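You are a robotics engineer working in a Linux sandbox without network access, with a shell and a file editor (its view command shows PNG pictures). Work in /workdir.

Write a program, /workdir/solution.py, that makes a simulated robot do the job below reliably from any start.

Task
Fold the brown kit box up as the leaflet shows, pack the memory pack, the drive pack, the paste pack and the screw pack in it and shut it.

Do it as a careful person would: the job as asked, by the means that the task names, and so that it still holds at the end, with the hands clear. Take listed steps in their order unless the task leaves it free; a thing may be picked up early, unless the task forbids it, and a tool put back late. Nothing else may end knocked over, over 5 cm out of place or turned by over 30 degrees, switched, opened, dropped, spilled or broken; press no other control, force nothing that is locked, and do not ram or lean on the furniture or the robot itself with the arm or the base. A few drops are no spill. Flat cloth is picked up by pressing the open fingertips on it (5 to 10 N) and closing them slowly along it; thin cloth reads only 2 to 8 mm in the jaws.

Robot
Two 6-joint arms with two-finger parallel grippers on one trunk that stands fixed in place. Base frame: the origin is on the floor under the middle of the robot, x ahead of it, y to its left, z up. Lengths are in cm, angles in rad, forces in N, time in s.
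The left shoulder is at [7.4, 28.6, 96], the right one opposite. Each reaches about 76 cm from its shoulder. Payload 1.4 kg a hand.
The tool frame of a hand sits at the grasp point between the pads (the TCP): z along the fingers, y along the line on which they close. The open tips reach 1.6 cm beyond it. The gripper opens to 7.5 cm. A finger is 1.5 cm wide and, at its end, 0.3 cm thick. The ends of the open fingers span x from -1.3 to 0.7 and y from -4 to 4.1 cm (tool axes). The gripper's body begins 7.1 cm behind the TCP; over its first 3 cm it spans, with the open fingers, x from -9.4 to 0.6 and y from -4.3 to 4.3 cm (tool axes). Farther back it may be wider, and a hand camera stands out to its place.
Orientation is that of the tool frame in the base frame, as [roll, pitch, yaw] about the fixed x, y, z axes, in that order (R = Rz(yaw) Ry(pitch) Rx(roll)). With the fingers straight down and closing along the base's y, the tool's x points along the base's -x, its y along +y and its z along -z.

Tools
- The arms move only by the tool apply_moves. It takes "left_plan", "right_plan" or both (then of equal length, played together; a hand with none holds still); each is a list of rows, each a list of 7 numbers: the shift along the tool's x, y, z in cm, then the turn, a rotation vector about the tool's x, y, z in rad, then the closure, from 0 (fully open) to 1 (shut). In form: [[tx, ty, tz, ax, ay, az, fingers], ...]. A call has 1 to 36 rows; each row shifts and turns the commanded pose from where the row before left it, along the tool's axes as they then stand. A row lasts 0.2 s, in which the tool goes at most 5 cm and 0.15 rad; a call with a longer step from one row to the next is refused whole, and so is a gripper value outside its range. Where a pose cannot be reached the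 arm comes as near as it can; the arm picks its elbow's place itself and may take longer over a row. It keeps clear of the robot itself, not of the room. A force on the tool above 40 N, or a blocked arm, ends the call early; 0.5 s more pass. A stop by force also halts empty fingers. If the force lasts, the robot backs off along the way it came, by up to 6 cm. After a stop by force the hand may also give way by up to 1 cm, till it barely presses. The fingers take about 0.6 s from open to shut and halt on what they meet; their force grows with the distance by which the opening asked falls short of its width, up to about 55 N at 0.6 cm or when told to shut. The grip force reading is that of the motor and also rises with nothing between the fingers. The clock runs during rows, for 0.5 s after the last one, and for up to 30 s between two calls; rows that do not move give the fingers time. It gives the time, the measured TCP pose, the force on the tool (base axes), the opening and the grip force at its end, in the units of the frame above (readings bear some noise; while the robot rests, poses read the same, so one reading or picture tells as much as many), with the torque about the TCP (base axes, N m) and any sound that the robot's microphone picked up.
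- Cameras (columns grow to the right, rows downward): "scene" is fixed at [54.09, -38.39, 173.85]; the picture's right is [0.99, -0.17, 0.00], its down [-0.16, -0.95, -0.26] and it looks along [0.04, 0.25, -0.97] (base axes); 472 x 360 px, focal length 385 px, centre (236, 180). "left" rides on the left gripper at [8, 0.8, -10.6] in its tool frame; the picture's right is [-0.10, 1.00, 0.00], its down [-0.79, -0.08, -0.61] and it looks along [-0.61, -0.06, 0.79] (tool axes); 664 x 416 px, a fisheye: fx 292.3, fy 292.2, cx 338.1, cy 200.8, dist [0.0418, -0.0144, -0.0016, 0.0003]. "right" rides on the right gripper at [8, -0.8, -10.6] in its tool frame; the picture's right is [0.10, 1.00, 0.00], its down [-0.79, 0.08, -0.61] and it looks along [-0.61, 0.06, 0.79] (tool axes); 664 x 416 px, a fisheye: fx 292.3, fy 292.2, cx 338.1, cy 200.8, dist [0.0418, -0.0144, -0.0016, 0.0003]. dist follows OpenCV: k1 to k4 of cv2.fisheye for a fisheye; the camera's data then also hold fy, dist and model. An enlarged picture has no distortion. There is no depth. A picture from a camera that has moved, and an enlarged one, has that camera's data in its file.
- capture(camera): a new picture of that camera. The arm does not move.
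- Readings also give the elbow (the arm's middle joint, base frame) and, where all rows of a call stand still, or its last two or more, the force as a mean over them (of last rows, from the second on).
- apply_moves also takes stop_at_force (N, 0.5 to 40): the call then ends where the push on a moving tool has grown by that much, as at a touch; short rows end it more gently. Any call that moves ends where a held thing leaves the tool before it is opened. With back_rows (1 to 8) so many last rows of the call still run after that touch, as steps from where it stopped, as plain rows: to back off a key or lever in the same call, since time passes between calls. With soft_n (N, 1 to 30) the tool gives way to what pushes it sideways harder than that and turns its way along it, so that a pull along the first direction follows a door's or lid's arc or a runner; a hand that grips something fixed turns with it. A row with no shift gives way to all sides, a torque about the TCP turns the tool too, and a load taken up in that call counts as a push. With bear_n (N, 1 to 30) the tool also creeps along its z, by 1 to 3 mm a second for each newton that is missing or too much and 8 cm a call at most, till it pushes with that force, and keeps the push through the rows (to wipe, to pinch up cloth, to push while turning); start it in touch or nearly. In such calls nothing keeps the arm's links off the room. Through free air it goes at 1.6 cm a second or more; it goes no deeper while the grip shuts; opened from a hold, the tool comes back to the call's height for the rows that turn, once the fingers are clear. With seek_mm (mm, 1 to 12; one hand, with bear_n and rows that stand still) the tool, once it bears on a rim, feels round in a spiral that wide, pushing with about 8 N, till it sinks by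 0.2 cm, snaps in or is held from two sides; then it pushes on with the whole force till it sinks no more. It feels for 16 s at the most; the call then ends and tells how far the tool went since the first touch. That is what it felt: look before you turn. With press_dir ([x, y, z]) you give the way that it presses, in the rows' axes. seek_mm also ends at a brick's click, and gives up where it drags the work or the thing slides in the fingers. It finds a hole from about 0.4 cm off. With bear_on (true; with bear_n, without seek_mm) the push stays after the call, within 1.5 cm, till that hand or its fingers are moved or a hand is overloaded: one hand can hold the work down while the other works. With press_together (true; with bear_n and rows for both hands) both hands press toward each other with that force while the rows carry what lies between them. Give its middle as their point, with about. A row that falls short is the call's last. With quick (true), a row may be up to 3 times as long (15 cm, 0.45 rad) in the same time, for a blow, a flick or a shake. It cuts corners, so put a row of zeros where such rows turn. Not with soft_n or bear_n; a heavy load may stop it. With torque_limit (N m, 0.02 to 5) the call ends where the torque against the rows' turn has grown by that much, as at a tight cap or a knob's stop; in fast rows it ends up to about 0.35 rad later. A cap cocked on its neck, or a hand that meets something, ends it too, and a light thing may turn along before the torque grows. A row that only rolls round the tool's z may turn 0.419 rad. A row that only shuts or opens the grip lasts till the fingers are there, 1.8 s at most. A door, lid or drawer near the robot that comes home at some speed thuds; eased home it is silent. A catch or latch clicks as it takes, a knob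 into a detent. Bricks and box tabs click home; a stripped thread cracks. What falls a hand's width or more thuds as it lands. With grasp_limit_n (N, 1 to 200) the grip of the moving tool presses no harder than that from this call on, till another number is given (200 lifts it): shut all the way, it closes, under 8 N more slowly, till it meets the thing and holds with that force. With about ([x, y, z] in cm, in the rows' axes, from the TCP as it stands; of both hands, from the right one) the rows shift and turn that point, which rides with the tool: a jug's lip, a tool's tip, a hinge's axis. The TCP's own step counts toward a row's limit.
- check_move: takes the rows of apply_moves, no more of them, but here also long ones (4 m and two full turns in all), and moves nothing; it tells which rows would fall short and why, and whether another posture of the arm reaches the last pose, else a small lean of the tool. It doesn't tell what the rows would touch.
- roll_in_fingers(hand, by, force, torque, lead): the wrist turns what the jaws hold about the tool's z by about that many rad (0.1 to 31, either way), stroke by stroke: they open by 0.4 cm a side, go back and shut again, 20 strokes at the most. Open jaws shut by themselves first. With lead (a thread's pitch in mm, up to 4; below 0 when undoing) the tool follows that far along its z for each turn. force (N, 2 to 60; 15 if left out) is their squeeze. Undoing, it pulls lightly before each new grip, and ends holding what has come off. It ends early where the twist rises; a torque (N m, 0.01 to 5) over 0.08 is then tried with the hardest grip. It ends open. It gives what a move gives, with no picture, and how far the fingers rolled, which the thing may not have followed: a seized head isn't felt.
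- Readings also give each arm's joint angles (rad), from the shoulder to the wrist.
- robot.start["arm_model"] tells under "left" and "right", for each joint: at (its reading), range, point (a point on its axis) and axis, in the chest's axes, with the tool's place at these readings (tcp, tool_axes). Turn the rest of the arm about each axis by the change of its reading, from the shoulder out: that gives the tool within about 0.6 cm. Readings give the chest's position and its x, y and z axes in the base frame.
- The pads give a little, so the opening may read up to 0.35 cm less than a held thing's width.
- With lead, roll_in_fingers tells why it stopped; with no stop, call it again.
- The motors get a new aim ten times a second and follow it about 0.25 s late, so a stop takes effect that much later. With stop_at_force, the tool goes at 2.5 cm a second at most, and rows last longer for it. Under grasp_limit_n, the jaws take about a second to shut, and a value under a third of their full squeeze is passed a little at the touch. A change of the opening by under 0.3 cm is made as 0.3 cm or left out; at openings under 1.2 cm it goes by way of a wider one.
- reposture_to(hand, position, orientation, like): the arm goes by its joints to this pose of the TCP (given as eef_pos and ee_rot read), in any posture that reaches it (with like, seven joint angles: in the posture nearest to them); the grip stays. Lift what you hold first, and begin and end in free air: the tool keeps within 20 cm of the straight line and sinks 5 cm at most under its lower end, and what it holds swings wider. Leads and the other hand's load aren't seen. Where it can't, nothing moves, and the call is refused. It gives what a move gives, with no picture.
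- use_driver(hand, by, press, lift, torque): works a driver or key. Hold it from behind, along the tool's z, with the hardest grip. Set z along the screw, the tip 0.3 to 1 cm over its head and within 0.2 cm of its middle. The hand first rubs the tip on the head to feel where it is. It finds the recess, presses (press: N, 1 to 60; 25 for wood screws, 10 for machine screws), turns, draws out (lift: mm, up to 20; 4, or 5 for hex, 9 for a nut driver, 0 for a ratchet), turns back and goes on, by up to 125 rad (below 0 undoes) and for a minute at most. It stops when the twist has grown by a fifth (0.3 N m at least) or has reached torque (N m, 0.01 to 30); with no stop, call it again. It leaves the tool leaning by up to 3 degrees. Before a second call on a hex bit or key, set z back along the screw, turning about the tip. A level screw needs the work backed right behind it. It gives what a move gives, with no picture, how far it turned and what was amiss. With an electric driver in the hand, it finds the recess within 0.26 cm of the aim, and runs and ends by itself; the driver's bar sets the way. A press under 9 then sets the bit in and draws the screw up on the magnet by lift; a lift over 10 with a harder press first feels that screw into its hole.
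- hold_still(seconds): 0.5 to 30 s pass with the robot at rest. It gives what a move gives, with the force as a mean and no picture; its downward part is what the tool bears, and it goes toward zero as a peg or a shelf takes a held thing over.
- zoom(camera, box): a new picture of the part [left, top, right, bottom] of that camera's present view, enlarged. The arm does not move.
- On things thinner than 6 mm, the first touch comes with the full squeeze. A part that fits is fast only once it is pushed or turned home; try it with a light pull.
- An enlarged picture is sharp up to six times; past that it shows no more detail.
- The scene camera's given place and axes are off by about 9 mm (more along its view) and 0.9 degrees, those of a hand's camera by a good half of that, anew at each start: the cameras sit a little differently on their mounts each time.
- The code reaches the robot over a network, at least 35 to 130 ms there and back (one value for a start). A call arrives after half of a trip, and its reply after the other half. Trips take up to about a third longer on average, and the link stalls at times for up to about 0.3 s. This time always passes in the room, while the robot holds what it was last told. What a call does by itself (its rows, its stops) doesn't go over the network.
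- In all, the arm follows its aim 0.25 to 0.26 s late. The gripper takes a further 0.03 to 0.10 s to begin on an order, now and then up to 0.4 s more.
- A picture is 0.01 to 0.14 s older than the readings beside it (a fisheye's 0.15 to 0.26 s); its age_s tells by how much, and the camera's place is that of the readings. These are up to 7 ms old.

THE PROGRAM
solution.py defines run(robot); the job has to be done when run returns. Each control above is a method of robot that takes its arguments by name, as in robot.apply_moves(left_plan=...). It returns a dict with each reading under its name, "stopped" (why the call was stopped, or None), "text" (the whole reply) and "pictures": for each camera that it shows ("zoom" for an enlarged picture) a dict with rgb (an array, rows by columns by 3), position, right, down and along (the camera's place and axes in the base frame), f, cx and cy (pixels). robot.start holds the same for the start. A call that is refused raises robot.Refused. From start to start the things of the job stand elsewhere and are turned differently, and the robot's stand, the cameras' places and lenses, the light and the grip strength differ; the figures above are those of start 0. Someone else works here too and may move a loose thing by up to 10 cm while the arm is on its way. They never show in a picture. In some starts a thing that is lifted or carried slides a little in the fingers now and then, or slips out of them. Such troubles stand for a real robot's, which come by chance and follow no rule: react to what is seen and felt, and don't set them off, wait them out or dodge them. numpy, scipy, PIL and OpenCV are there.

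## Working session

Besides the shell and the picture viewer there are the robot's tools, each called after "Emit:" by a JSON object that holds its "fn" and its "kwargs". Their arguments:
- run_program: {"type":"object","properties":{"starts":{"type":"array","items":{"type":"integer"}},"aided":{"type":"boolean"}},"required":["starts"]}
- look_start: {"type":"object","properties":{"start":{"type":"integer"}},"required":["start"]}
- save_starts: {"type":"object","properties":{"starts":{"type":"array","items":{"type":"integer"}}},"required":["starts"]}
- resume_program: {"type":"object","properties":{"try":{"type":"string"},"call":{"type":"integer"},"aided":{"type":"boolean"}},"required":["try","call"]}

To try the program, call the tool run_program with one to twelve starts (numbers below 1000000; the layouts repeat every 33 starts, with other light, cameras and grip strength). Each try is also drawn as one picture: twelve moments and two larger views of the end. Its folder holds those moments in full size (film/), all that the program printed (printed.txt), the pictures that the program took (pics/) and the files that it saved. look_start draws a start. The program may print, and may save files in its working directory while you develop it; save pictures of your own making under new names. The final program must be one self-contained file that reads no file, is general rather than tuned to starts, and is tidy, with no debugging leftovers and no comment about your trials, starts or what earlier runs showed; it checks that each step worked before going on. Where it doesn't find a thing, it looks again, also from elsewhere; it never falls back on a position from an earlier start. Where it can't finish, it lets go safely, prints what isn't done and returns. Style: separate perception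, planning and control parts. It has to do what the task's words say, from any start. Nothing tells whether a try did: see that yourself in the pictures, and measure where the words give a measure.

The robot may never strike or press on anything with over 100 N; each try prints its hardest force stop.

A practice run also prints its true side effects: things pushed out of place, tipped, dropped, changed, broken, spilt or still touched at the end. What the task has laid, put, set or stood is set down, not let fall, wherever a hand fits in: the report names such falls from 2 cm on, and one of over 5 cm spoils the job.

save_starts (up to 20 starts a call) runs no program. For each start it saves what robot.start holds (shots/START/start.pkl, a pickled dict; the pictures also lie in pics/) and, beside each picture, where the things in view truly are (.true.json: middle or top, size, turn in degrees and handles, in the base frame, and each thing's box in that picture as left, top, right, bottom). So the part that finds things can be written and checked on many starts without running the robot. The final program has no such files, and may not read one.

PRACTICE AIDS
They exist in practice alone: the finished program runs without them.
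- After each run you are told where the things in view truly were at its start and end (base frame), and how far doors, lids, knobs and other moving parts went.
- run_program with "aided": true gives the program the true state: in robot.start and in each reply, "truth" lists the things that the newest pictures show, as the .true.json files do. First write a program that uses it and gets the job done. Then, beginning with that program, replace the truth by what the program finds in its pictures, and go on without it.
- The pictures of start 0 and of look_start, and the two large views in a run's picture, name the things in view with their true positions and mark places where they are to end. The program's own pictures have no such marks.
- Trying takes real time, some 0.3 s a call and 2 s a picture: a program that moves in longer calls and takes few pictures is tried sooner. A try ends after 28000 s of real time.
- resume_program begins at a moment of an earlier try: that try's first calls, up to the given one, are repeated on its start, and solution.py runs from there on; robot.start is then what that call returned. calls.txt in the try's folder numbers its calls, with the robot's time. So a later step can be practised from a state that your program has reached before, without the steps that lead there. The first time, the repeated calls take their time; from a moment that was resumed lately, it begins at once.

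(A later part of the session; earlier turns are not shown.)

```bash
cd /workdir; ls; cat m.sh; wc -l src/* x/*
```

```text
b.sh
dev
m.sh
maps.py
maps2.py
mk.sh
pics
runs
sheet.py
shots
solution.py
src
start0
tmp
x
#!/bin/bash
# build solution.py (and tmp/sol.py for offline import) from src/* plus extra dev files
cd /workdir; cat src/*.py "$@" > solution.py; cp solution.py tmp/sol.py; python3 -c "import sys;sys.path.insert(0,'tmp');import sol"
  113 src/10_geometry.py
  234 src/20_models.py
  181 src/40_planning.py
  287 src/45_strokes.py
  167 src/50_control.py
   22 x/feas.py
   37 x/spy.py
   25 x/t1.py
   21 x/why.py
 1087 total
```

```bash
cd /workdir; cat src/00* src/10_geometry.py src/20_models.py
```

```text
"""Folds the brown kit box, packs the four packs in it and shuts it.

Parts: geometry, models (arm, hand, box), perception, planning, control, the job.
Lengths are in cm, forces in N; the card's fold angles are in degrees, other angles in rad unless said.
"""
import itertools
from collections import namedtuple

import cv2
import numpy as np
from scipy import ndimage
from scipy.spatial.transform import Rotation

# ======================================================================== geometry

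rad = np.radians
UP = np.array([0, 0, 1.0])


def norm(v):
    return np.linalg.norm(v, axis=-1)


def unit(v):
    v = np.asarray(v, float)
    return v / np.maximum(norm(v), 1e-9)[..., None]


def wrap(a):
    return (a + np.pi) % (2 * np.pi) - np.pi


def turn(vec):
    return Rotation.from_rotvec(np.array(vec, float)).as_matrix()


def turn_vec(R):
    return Rotation.from_matrix(np.array(R)).as_rotvec()


def about(axis, angle):
    i, j = (axis + 1) % 3, (axis + 2) % 3
    R = np.zeros(np.shape(angle) + (3, 3))
    R[..., axis, axis] = 1
    R[..., i, i] = R[..., j, j] = np.cos(angle)
    R[..., j, i] = np.sin(angle)
    R[..., i, j] = -R[..., j, i]
    return R


def rx(angle):
    return about(0, angle)


def ry(angle):
    return about(1, angle)


def rz(angle):
    return about(2, angle)


def pose(p=(0, 0, 0), R=np.eye(3)):
    T = np.zeros(np.broadcast_shapes(np.shape(p)[:-1], np.shape(R)[:-2]) + (4, 4))
    T[..., :3, :3], T[..., :3, 3], T[..., 3, 3] = R, p, 1
    return T


def rotate(R, v):
    """Turns one vector by each rotation."""
    return (R[..., :3, :3] @ np.asarray(v, float)[..., None])[..., 0]


def spot(T, v):
    """Places one point by each pose."""
    return rotate(T, v) + T[..., :3, 3]


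def apply(T, points):
    """Places a whole set of points by each pose."""
    return np.asarray(points, float) @ np.swapaxes(T[..., :3, :3], -1, -2) + T[..., None, :3, 3]


def inv(T):
    R = np.swapaxes(T[..., :3, :3], -1, -2)
    return pose(-rotate(R, T[..., :3, 3]), R)


def blend(A, B, s):
    return pose(A[:3, 3] + s * (B[:3, 3] - A[:3, 3]), A[:3, :3] @ turn(s * turn_vec(A[:3, :3].T @ B[:3, :3])))


def gap(A, B):
    """Distance and angle between poses."""
    cos = ((A[..., :3, :3] * B[..., :3, :3]).sum((-1, -2)) - 1) / 2
    return norm(A[..., :3, 3] - B[..., :3, 3]), np.arccos(np.clip(cos, -1, 1))


def heading(T):
    return np.arctan2(T[..., 1, 0], T[..., 0, 0])


def inside(polygon, points):
    a, b = polygon, np.roll(polygon, -1, 0)
    x, y = points[..., 0, None], points[..., 1, None]
    rise = np.where(a[:, 1] == b[:, 1], 1, b[:, 1] - a[:, 1])
    crossed = ((a[:, 1] > y) != (b[:, 1] > y)) & (x < (b[:, 0] - a[:, 0]) * (y - a[:, 1]) / rise + a[:, 0])
    return crossed.sum(-1) % 2 == 1


def block_distance(outside):
    """Distance to a block from how far a point lies outside it along each axis; below zero inside."""
    return norm(np.maximum(outside, 0)) + np.minimum(outside.max(-1), 0)


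# ======================================================================== models: the arm

SIDES = ("left", "right")
OTHER = {"left": "right", "right": "left"}
MIRROR = {"left": -1, "right": 1}
UPPER, FORE, FORE_BEND = 26.4, np.hypot(24.5, 6.0), np.arctan2(6.0, 24.5)
WRIST, HAND, HAND_SIDE, SHOULDER_OUT = 7.4, 16.63, 4.4, 2.0
TOOL_AXES = np.array([[0, 0, 1.0], [0, 1, 0], [-1, 0, 0]])
Q_LOW = np.array([-2.583, -1.536, 0.035, -1.536, 0.035, -2.059])
Q_HIGH = np.array([3.019, 2.059, 3.054, 1.536, 3.107, 2.059])
STIFFNESS = np.array([80, 80, 80, 10, 10, 10.0])
FRICTION = np.array([0.0048, 0.015, 0.008, 0.007, 0.007, 0.0078])
SAG = np.array([0, 0.001, 0.0015, 0.0045, 0.002, 0])
PLAY = np.array([0.003, 0.001, 0, 0, 0.001, 0])
CARRIED = np.triu(np.ones((6, 6)))[:, 1:] * [1.4, 1.0, 0.47, 0.4, 0.7]
BODY_FRONT = 17.0


def arm_base(side):
    return np.array([6.0, -30.0 * MIRROR[side], 96.0])


def arm_chain(side, q):
    """Joint points, joint axes and tool pose at the joint angles q."""
    m = MIRROR[side]
    R1 = rz(m * q[..., 0])
    R3 = R1 @ ry(q[..., 1] + q[..., 2] - np.pi / 2)
    R4 = R3 @ ry(q[..., 3])
    R6 = R4 @ rz(-m * (q[..., 4] - np.pi / 2)) @ rx(m * q[..., 5])
    shoulder = arm_base(side) + R1[..., 0] * SHOULDER_OUT
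    elbow = shoulder + (R1 @ ry(q[..., 1]))[..., 2] * UPPER
    pitch = elbow + R3 @ [24.5, 0, 6.0]
    wrist = pitch + R4[..., 0] * WRIST
    tool = pose(wrist + R6 @ [HAND, 0, -HAND_SIDE], R6 @ TOOL_AXES)
    points = np.stack([0 * shoulder + arm_base(side), shoulder, elbow, pitch, wrist, wrist], -2)
    axes = np.stack([m * R1[..., 2], R1[..., 1], R1[..., 1], R1[..., 1], -m * R4[..., 2], m * R6[..., 0]], -2)
    return points, axes, tool


def forward(side, q):
    return arm_chain(side, q)[2]


def inverse(side, T):
    """Joint angles for tool poses, and how much farther the arm could stretch."""
    m = MIRROR[side]
    X, Y, Z = T[..., :3, 0], T[..., :3, 1], T[..., :3, 2]
    w = T[..., :3, 3] - HAND * Z - HAND_SIDE * X - arm_base(side)
    yaw = np.arctan2(w[..., 1], w[..., 0])
    c, s = np.cos(yaw), np.sin(yaw)
    pitch = wrap(np.arctan2(-Z[..., 2], c * Z[..., 0] + s * Z[..., 1]) - 1.2) + 1.2
    x, y, z = (c * v[..., 1] - s * v[..., 0] for v in (X, Y, Z))
    r = np.hypot(w[..., 0], w[..., 1]) - SHOULDER_OUT - WRIST * np.cos(pitch)
    h = w[..., 2] + WRIST * np.sin(pitch)
    d = np.hypot(r, h)
    bend = np.arccos(np.clip((d * d - UPPER ** 2 - FORE ** 2) / (2 * UPPER * FORE), -1, 1))
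    q2 = np.arctan2(r, h) - np.arctan2(FORE * np.sin(bend), UPPER + FORE * np.cos(bend))
    q3 = bend + FORE_BEND
    q5 = np.pi / 2 - m * np.arcsin(np.clip(z, -1, 1))
    return np.stack([m * yaw, q2, q3, pitch + np.pi / 2 - q2 - q3, q5, m * np.arctan2(x, y)], -1), UPPER + FORE - d


def weight_torques(side, q):
    points, axes, T = arm_chain(side, q)
    wrist, along = points[..., 4:5, :], T[..., None, :3, 2]
    centres = np.concatenate([(points[..., 1:4, :] + points[..., 2:5, :]) / 2, wrist + 2 * along, wrist + 8 * along], -2)
    lever = CARRIED @ centres - CARRIED.sum(1)[:, None] * points
    return 0.0981 * (axes[..., 1] * lever[..., 0] - axes[..., 0] * lever[..., 1])


def levers(side, q, at):
    """Joint torque, in N m, for each newton exerted at a point of the tool."""
    points, axes, T = arm_chain(side, q)
    return np.cross(axes, spot(T, at)[..., None, :] - points) / 100


def lead(side, q, way):
    """How far the soft joints must be told to go beyond q to exert the way's force."""
    return (levers(side, q, way.at) * way.force[..., None, :]).sum(-1) / STIFFNESS


class ArmModel:
    """An arm with its errors: six joint zeros, the base's shift, and the camera's shift and turn on its mount."""

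    def __init__(self, side):
        self.side = side
        self.errors = np.zeros(15)

    def solve(self, T):
        q, stretch = inverse(self.side, pose(-self.errors[6:9]) @ T)
        return q - self.errors[:6] - SAG * weight_torques(self.side, q), stretch

    def joints_for(self, T):
        return self.solve(T)[0]

    def pose_at(self, q, errors=None):
        errors = self.errors if errors is None else errors
        return pose(errors[6:9]) @ forward(self.side, q + errors[:6] + SAG * weight_torques(self.side, q))


# ======================================================================== models: the hand

OPEN, TIP = 7.5, 1.6
HAND_BLOCKS = np.array([[[-9.4, -4.4, -8.3], [0.6, 4.4, -5.9]],
                        [[-7.3, -2.9, -19.5], [-1.5, 2.9, -8.3]],
                        [[-9.7, -2.0, -10.5], [-7.0, 2.0, -8.3]],
                        [[-1.5, -0.8, -13.2], [7.5, 0.8, -11.8]],
                        [[7.3, -2.0, -13.0], [9.7, 2.0, -10.4]]])
BLADE_Z = [-5.9, -5.2, -3.7, -1.7, 0.3, TIP]
BLADE_BACK = [-9.2, -9.2, -5.7, -3.5, -1.6, -0.4]
BLADE_THICK = [2.3, 2.3, 1.6, 1.0, 0.6, 0.25]
# Rows of x, y, z and the finger (-1, 0 or 1) that the point rides on; for the balls also a radius.
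HAND_CORNERS = np.array(
    [[b[i, 0], b[j, 1], b[k, 2], 0] for b in HAND_BLOCKS for i in (0, 1) for j in (0, 1) for k in (0, 1)]
    + [[x, f * thick, z, f] for z, back, thick in zip(BLADE_Z[:-1], BLADE_BACK, BLADE_THICK)
       for x in (back, 0.55) for f in (-1, 1)])
HAND_BALLS = np.array(
    [[x, f * y, z, f, r] for f in (-1, 1) for x, y, z, r in (
        (-0.1, 0.2, 1.0, 0.7), (-0.9, 0.4, -0.6, 1.4), (-1.8, 0.6, -2.8, 2.3),
        (-1.1, 1.1, -5.2, 2.0), (-4.5, 1.1, -4.8, 2.1), (-7.8, 1.1, -5.6, 1.9))]
    + [[x, y, -7.1, 0, 2.2] for x in (-7.9, -4.4, -0.9) for y in (-2.9, 0, 2.9)]
    + [[-4.4, 0, z, 0, 3.3] for z in (-10.5, -13.5)] + [[x, 0, -12.5, 0, 1.5] for x in (0.5, 3, 5.5)]
    + [[-8.3, 0, -9.4, 0, 2.4], [8.5, 0, -11.7, 0, 2.6]])
LINK_SHARES = np.array([np.eye(6)[a] * (1 - s) + np.eye(6)[a - 1] * s
                        for a, count in ((4, 3), (3, 7), (2, 4)) for s in np.arange(count) / count])
BALL_RADII = np.r_[HAND_BALLS[:, 4], [4.4] * 3, [4.8] * 7, [5.2] * 4]


def on_hand(rows, width):
    """Tool-frame places of the hand's points at this opening."""
    return rows[:, :3] + np.asarray(width, float)[..., None, None] * rows[:, 3:4] * [0, 0.5, 0]


def hand_clearance(tool, width, points, blades=True):
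    """Rough distance from each point to the hand at each pose; below zero inside it."""
    p = apply(inv(tool), points)
    best = np.min([block_distance(np.maximum(low - p, p - high)) for low, high in HAND_BLOCKS], 0)
    if blades:
        x, y, z = p[..., 0], np.abs(p[..., 1]) - np.asarray(width)[..., None] / 2, p[..., 2]
        outside = np.stack([np.maximum(x - 0.5, 0.72 * (np.interp(z, BLADE_Z, BLADE_BACK) - x)),
                            np.maximum(-y, y - np.interp(z, BLADE_Z, BLADE_THICK)),
                            np.maximum(z - TIP, BLADE_Z[0] - z)], -1)
        best = np.minimum(best, block_distance(outside))
    return best


# ======================================================================== models: the box

TABLE, CARD = 74.0, 0.28
Panel = namedtuple("Panel", "parent hinge out outline")
Panel.__doc__ = "A panel of the flat blank: a point of its crease, the way out from the crease, and its outline."


def make_panels():
    """The blank in the box frame: u to the right, v toward the lid, the origin under the floor's middle."""
    def both(half):
        return np.array(half + [(-u, v) for u, v in half[::-1]])

    panels = {
        "floor": Panel(None, None, None, both([(9.15, -6.16), (9.15, 6.16)])),
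        "front": Panel("floor", (0, -6.16), (0, -1), both([(9.3, -11.1), (9.3, -6.7), (9.15, -6.16)])),
        "top": Panel("front", (0, -10.96), (0, -1), both([(8.87, -11.64), (8.87, -10.96)])),
        "inner": Panel("top", (0, -11.64), (0, -1), both(
            [(3.2, -16.31), (3.45, -16.6), (6.6, -16.6), (6.85, -16.31), (8.57, -16.31), (8.85, -11.64)])),
        "back": Panel("floor", (0, 6.16), (0, 1), both([(9.15, 6.16), (9.15, 10.95)])),
        "lid": Panel("back", (0, 10.95), (0, 1), both([(8.76, 10.95), (8.76, 22.24)])),
        "flap": Panel("lid", (0, 22.24), (0, 1), both([(8.18, 22.24), (7.0, 26.14)]))}
    for s, end in ((-1, "L"), (1, "R")):
        def this(outline):
            return np.array(outline)[::s] * [s, 1]

        panels["side" + end] = Panel("floor", (s * 9.15, 0), (s, 0), this(
            [(9.15, -5.85), (13.93, -5.85), (13.93, 5.85), (9.15, 5.85)]))
        panels["ear" + end] = Panel("side" + end, (s * 11.6, -5.82), (0, -1), this(
            [(9.42, -11.88), (12.7, -11.88), (13.72, -9.85), (13.72, -5.82), (9.42, -5.82)]))
        panels["heel" + end] = Panel("side" + end, (s * 11.6, 5.82), (0, 1), this(
            [(9.42, 5.82), (13.7, 5.82), (13.7, 9.32), (12.7, 11.28), (9.42, 11.28)]))
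        panels["wing" + end] = Panel("lid", (s * 8.76, 17.9), (s, 0), this(
            [(8.76, 11.5), (9.4, 11.65), (10.15, 12.13), (11.0, 13.0), (11.85, 14.3), (12.65, 15.9),
             (12.65, 19.95), (8.76, 21.54)]))
    return panels


PANELS = make_panels()
NAMES = list(PANELS)
HINGES = NAMES[1:]


def crease(name):
    """The crease's frame on the flat blank: x out along the panel, y along the crease, z up."""
    panel = PANELS[name]
    return pose([*panel.hinge, 0], rz(np.arctan2(panel.out[1], panel.out[0])))


CREASES = {name: (crease(name), inv(crease(name))) for name in HINGES}


def frames(angles):
    """For each panel, the pose that takes its points of the flat blank (z = 0 mid-card) to the box frame."""
    F = {"floor": pose([0, 0, CARD / 2])}
    for name in HINGES:
        to, back = CREASES[name]
        F[name] = F[PANELS[name].parent] @ to @ pose(R=ry(-rad(angles.get(name, 0)))) @ back
    return F


def family(name):
    return [name] + [member for child in HINGES if PANELS[child].parent == name for member in family(child)]


def panel_points(name):
    outline = PANELS[name].outline
    rim = [np.linspace(a, b, int(np.ceil(norm(b - a) / 0.7)), endpoint=False)
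           for a, b in zip(outline, np.roll(outline, -1, 0))]
    low, high = outline.min(0), outline.max(0)
    grid = np.mgrid[low[0] + 0.7:high[0]:1.4, low[1] + 0.6:high[1]:1.4].reshape(2, -1).T
    flat = np.vstack(rim + [grid[inside(outline, grid)]])
    return np.c_[flat, np.zeros(len(flat))]


PANEL_POINTS = {name: panel_points(name) for name in NAMES}


def card_points(angles, names=NAMES):
    F = frames(angles)
    return np.vstack([apply(F[name], PANEL_POINTS[name]) for name in names])


def standing(angles, skip=()):
    """Points of the card that stand above the table, in the box frame."""
    points = card_points(angles, [name for name in NAMES if name not in skip])
    return points[points[:, 2] > 0.55]cat: 'src/00*': No such file or directory
```

```bash
cd /workdir; cat src/40_planning.py src/50_control.py
```

```text
# ======================================================================== planning: room for the arms

Way = namedtuple("Way", "pose width force at", defaults=(OPEN, np.zeros(3), np.array([0, 0, TIP])))
Way.__doc__ = "A stop on a hand's way: pose, opening, the force to exert and its point in the tool frame."


def stacked(ways):
    """One Way of arrays from a list of ways, or of lists of them."""
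    return Way(*map(np.array, zip(*(way if isinstance(way, Way) else stacked(way) for way in ways))))


def picked(ways, index):
    return Way(*(part[index] for part in ways))


def placed(T, way):
    return way._replace(pose=T @ way.pose, force=rotate(T, way.force))


def shifted(way, shift):
    return way._replace(pose=pose(shift) @ way.pose)


def unloaded(way):
    return way._replace(force=np.zeros(3))


def touch(R, at, place, width, force=(0, 0, 0)):
    """The stop at which the tool's point `at` lies on `place`."""
    at = np.array(at, float)
    return Way(pose(np.asarray(place, float) - R @ at, R), width, np.array(force, float), at)


def pointing(pitch=90, bearing=0, roll=0):
    """Fingers `pitch` degrees below the level toward `bearing`; at roll 0 the camera is underneath."""
    return rz(rad(bearing)) @ ry(rad(pitch)) @ TOOL_AXES @ rz(rad(roll))


def joint_slack(q):
    return np.minimum(np.minimum(q - Q_LOW, Q_HIGH - q).min(-1), 2.95 - q[..., 2])


def body_slack(side, q, width):
    corners = apply(forward(side, q), on_hand(HAND_CORNERS, width))
    return np.where(np.abs(corners[..., 1]) < 47, corners[..., 0], 99).min(-1) - BODY_FRONT


def slack(arm, way):
    """Least margin, about in rad, of the joints to their ends and of the hand to the robot's body."""
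    q, stretch = arm.solve(way.pose)
    told = q + lead(arm.side, q, way)
    give = norm(spot(forward(arm.side, told), way.at) - spot(forward(arm.side, q), way.at))
    return np.min([0.15 * stretch, joint_slack(q), joint_slack(told), 0.3 * (told[..., 2] - FORE_BEND),
                   0.08 + 0.1 * body_slack(arm.side, q, way.width), 0.08 + 0.1 * body_slack(arm.side, told, way.width),
                   0.08 + 0.3 * (5.0 - give)], 0)


def balls(arm, q, width):
    """Centres of the balls that cover the whole arm."""
    points, _, T = arm_chain(arm.side, q + arm.errors[:6])
    return np.concatenate([apply(T, on_hand(HAND_BALLS, width)), LINK_SHARES @ points], -2) + arm.errors[6:9]


def stop_balls(arm, way):
    """The balls where the arm stands at these stops and where it is told to go."""
    q = arm.joints_for(way.pose)
    return np.stack([balls(arm, q, way.width), balls(arm, q + lead(arm.side, q, way), way.width)], -3)


def apart(a, b):
    """The least distance of each posture of one arm from all the postures of the other."""
    b = b.reshape(-1, 3)
    squares = (a * a).sum(-1)[..., None] + (b * b).sum(-1) - 2 * a @ b.T
    return (np.sqrt(np.maximum(squares, 0)) - BALL_RADII[:, None] - np.resize(BALL_RADII, len(b))).min((-1, -2))


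class Room:
    """Where the box is, how it is folded, and what else the hands have to keep clear of."""

    def __init__(self):
        self.box = None
        self.angles = dict.fromkeys(HINGES, 0.0)
        self.things = np.zeros((0, 3))

    def card(self):
        return np.zeros((0, 3)) if self.box is None else apply(self.box, standing(self.angles))

    def margin(self, arm, q, width):
        """How far the arm keeps from the table and from things that are no part of the job."""
        T = arm.pose_at(q)
        least = apply(T, on_hand(HAND_CORNERS, width))[..., 2].min(-1) - TABLE + 0.5
        centres = balls(arm, q, width)
        low, high = centres.reshape(-1, 3).min(0) - 7, centres.reshape(-1, 3).max(0) + 7
        near = self.things[((self.things > low) & (self.things < high)).all(1)]
        if len(near):
            squares = (centres * centres).sum(-1)[..., None] + (near * near).sum(-1) - 2 * centres @ near.T
            least = np.minimum(least, (np.sqrt(np.maximum(squares.min(-1), 0)) - BALL_RADII).min(-1))
        return least


def card_margin(way, card):
    return hand_clearance(way.pose, way.width, card).min(-1, initial=9)


def park_way(side, width=OPEN):
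    return touch(pointing(80, -20 * MIRROR[side]), [0, 0, TIP], [30, -38 * MIRROR[side], TABLE + 19], width)


def find_route(arm, other, room, start, goal, width, load=None):
    """Joint angles through which the arm gets from start to goal without touching anything, or None."""
    card = room.card()
    rival = np.vstack([balls(other, other.q, other.width)[None], stop_balls(other, other.goal)])
    ends = arm.pose_at(np.array([start, goal]))
    wanted = np.array([0.15, 1.0, 2.5, 1.5, 1.5, 2.0, 1.5])

    def margins(q):
        T = arm.pose_at(q)
        tips = apply(T, [[0, -width / 2, TIP], [0, width / 2, TIP]])[..., 2].min(-1) - TABLE
        near = card_margin(Way(T, width), card)
        if load is not None and len(card):
            near = np.minimum(near, norm(apply(T, load)[:, :, None] - card).min((1, 2)))
        return T, np.stack([joint_slack(q) + 0.1, body_slack(arm.side, q, width), tips, near,
                            room.margin(arm, q, width), apart(balls(arm, q, width), rival),
                            10 * (q[:, 2] - FORE_BEND - 0.1)], -1)

    at_ends = margins(np.array([start, goal]))[1]

    def free(*stops):
        q = np.vstack([np.linspace(a, b, int(np.abs(b - a) @ [50, 50, 40, 25, 20, 10] / 2.5) + 3)
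                       for a, b in zip(stops, stops[1:])])
        for part in np.array_split(q, len(q) // 24 + 1):
            T, have = margins(part)
            far, angle = gap(T[:, None], ends)
            need = np.minimum(wanted, (at_ends + wanted * ((far + 8 * angle) / 12 - 0.15)[..., None]).min(1))
            if (have < need).any():
                return False
        return True

    def exits(q, T):
        found = [[q]]
        for shift in (4 * UP, -5 * T[:3, 2], 9 * UP, -11 * T[:3, 2], 6 * UP - 6 * T[:3, 2]):
            out, stretch = arm.solve(pose(np.outer([0.5, 1], shift)) @ T)
            if stretch.min() > 0 and free(q, *out):
                found.append([q, *out])
        return found

    if free(start, goal):
        return [goal]
    outs, ins = exits(start, ends[0]), exits(goal, ends[1])
    for out, into in sorted(itertools.product(outs, ins), key=lambda pair: len(pair[0]) + len(pair[1])):
        if free(out[-1], into[-1]):
            return out[1:] + into[::-1]
    return grow_route(arm.side, outs, ins, free)


def grow_route(side, outs, ins, free):
    """Grows two trees of free joint moves until they meet, then cuts the corners."""
    random = np.random.default_rng(0)
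    trees, weights = [outs, ins], np.array([5, 5, 4, 2.5, 2, 1])
    for count in range(500):
        R = pointing(random.uniform(35, 100), random.uniform(-60, 60), random.uniform(-100, 100))
        place = [random.uniform(24, 55), MIRROR[side] * random.uniform(-50, 15), TABLE + random.uniform(8, 32)]
        target, stretch = inverse(side, pose(place, R))
        if stretch < 0 or joint_slack(target) < 0.05:
            continue
        here, there = trees[count % 2], trees[1 - count % 2]
        branch = min(here, key=lambda b: norm((b[-1] - target) * weights))
        step = branch[-1] + (target - branch[-1]) * min(1, 2.5 / norm((branch[-1] - target) * weights))
        if not free(branch[-1], step):
            continue
        here.append(branch + [step])
        for meet in sorted(there, key=lambda b: norm((b[-1] - step) * weights))[:2]:
            if free(step, meet[-1]):
                path = (here[-1] + meet[::-1])[::-1 if count % 2 else 1]
                for i in range(len(path) - 2, 0, -1):
                    if free(path[i - 1], path[i + 1]):
                        del path[i]
                return path[1:]
    return None


# ======================================================================== control: the arms

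class Stuck(Exception):
    """A step could not be carried out."""


class Arm(ArmModel):
    """One arm: where it is, and what it was last told."""

    def __init__(self, side):
        super().__init__(side)
        self.moving = np.zeros(6)
        self.bias = np.array([0, -0.003, 0, 0, 0, 0])
        self.q = self.width = self.squeeze = self.aim = self.goal = None

    def read(self, reply):
        self.q = np.array(reply[self.side + "_joint angles"])[[0, 1, 3, 4, 5, 6]]
        self.width = reply[self.side + "_grip_width"]
        self.squeeze = reply[self.side + "_finger_force"]

    @property
    def rest(self):
        return self.q - PLAY * self.moving

    @property
    def pose(self):
        return self.pose_at(self.rest)

    @property
    def miss(self):
        """How far the working point of the hand is from where it was sent."""
        return spot(self.pose, self.goal.at) - spot(self.goal.pose, self.goal.at)

    def felt(self):
        """The force that the hand exerts, from how far the joints trail their aims."""
        trail = inverse(self.side, self.aim)[0] - self.q - self.bias - self.moving * FRICTION
        spread = np.array([0.002, 0.004, 0.004, 0.004, 0.003, 0.003])
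        model = levers(self.side, self.q, self.goal.at) / (STIFFNESS * spread)[:, None]
        return np.linalg.lstsq(model, trail / spread, rcond=None)[0]

    def aims_for(self, stops, counts, by_joints):
        """Aims and openings that lead through the stops, allowing for friction and the wanted forces."""
        last = self.goal
        x = self.joints_for(last.pose) if np.any(last.force) else self.rest
        aims, run = [], np.zeros(6)
        for stop, count in zip(stops, counts):
            q0, q1 = self.joints_for(last.pose), self.joints_for(stop.pose)
            for s in np.arange(1, count + 1) / count:
                q = q0 + s * (q1 - q0) if by_joints else self.joints_for(blend(last.pose, stop.pose, s))
                mix = Way(None, *(np.add(a, s * np.subtract(b, a)) for a, b in zip(last[1:], stop[1:])))
                step = q - x
                moves = np.abs(step) > 0.001
                run = np.where(moves, np.where(np.sign(step) == self.moving, run, 0) + np.abs(step), run)
                self.moving = np.where(moves, np.sign(step), self.moving)
                x = np.where(moves, q, x)
                aim = x + lead(self.side, q, mix) + self.bias + self.moving * (FRICTION + PLAY)
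                aims.append((forward(self.side, np.clip(aim, Q_LOW + 0.003, Q_HIGH - 0.003)), mix.width))
            last = stop
        self.goal = last
        return aims, x, run


class Rig:
    """Both arms, moved along ways given in true base coordinates."""

    def __init__(self, robot):
        self.robot = robot
        self.arms = {side: Arm(side) for side in SIDES}
        self.heard = ""
        self.read(robot.start)
        for arm in self.arms.values():
            arm.aim, arm.goal = forward(arm.side, arm.q), Way(arm.pose)

    def __getitem__(self, side):
        return self.arms[side]

    def read(self, reply):
        for arm in self.arms.values():
            arm.read(reply)
        return reply

    def follow(self, ways, step=1.0, turn_step=0.07, by_joints=False, free=False, **options):
        """Moves the hands through their lists of stops together. Tells whether they got through."""
        counts = []
        for i in range(len(next(iter(ways.values())))):
            count = 1
            for side, stops in ways.items():
                last = stops[i - 1] if i else self[side].goal
                far, angle = gap(last.pose, stops[i].pose)
                count = max(count, far / step, angle / turn_step, norm(stops[i].force - last.force) / 4)
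            counts.append(int(np.ceil(count * (1.4 if by_joints else 1))))
        plans = {side: self[side].aims_for(stops, counts, by_joints) for side, stops in ways.items()}
        if not self.send({side: plan[0] for side, plan in plans.items()}, **options):
            return False
        if free:
            for side, (_, q, run) in plans.items():
                arm = self[side]
                arm.bias = arm.bias + np.where(run > 0.008, 0.3 * np.clip(q - arm.rest, -0.01, 0.01), 0)
        return True

    def move(self, side, *stops, **options):
        return self.follow({side: list(stops)}, **options)

    def send(self, aims, **options):
        rows = {side: [] for side in aims}
        for i in range(len(next(iter(aims.values())))):
            gaps = [gap(self[side].aim, aims[side][i][0]) for side in aims]
            parts = int(np.ceil(max(max(far / 4.8, angle / 0.14, 0.001) for far, angle in gaps)))
            for side in aims:
                arm, (T, width) = self[side], aims[side][i]
                start = arm.aim
                for j in range(parts):
                    now = blend(start, T, (j + 1) / parts)
                    D, arm.aim = inv(arm.aim) @ now, now
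                    closure = float(np.clip(1 - width / OPEN, 0, 1))
                    rows[side].append([*D[:3, 3].tolist(), *turn_vec(D[:3, :3]).tolist(), closure])
        for first in range(0, len(next(iter(rows.values()))), 36):
            plans = {side + "_plan": rows[side][first:first + 36] for side in rows}
            reply = self.read(self.robot.apply_moves(**plans, **options))
            if reply["stopped"] or "out of reach" in reply["text"]:
                for side in aims:
                    self.anchor(side)
                return False
        return True

    def anchor(self, side):
        """Lets the arm rest where it is, so that its commanded pose is known again."""
        arm = self[side]
        q = np.clip(arm.q + arm.bias, Q_LOW + 0.003, Q_HIGH - 0.003)
        arm.aim = forward(side, q)
        try:
            self.read(self.robot.reposture_to(
                hand=side, position=arm.aim[:3, 3].tolist(), like=np.insert(q, 2, 0).tolist(),
                orientation=Rotation.from_matrix(arm.aim[:3, :3]).as_euler("xyz").tolist()))
        except self.robot.Refused:
            arm.aim = forward(side, arm.q)
        arm.goal = Way(arm.pose, arm.goal.width, at=arm.goal.at)

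    def settle(self, side, within=0.15):
        arm = self[side]
        for _ in range(3):
            if norm(arm.miss) > within:
                self.move(side, arm.goal, free=True)

    def grip(self, side, width, **options):
        arm = self[side]
        arm.goal = arm.goal._replace(width=width)
        return self.send({side: [(arm.aim, width)]}, **options)

    def travel(self, room, side, way, load=None):
        """Takes the hand through free air to a stop. Tells whether there was a way."""
        arm = self[side]
        for _ in range(3):
            route = find_route(arm, self[OTHER[side]], room, arm.joints_for(arm.goal.pose), arm.joints_for(way.pose),
                               max(arm.width, way.width), load)
            if route is None:
                return False
            stops = [way._replace(pose=arm.pose_at(q)) for q in route[:-1]] + [way]
            if self.move(side, *stops, by_joints=True, free=True, step=4.5, turn_step=0.13):
                return True
        return False

    def park(self, room, side):
        way = park_way(side, self[side].goal.width)
        return gap(self[side].pose, way.pose)[0] < 3 or self.travel(room, side, way)
```

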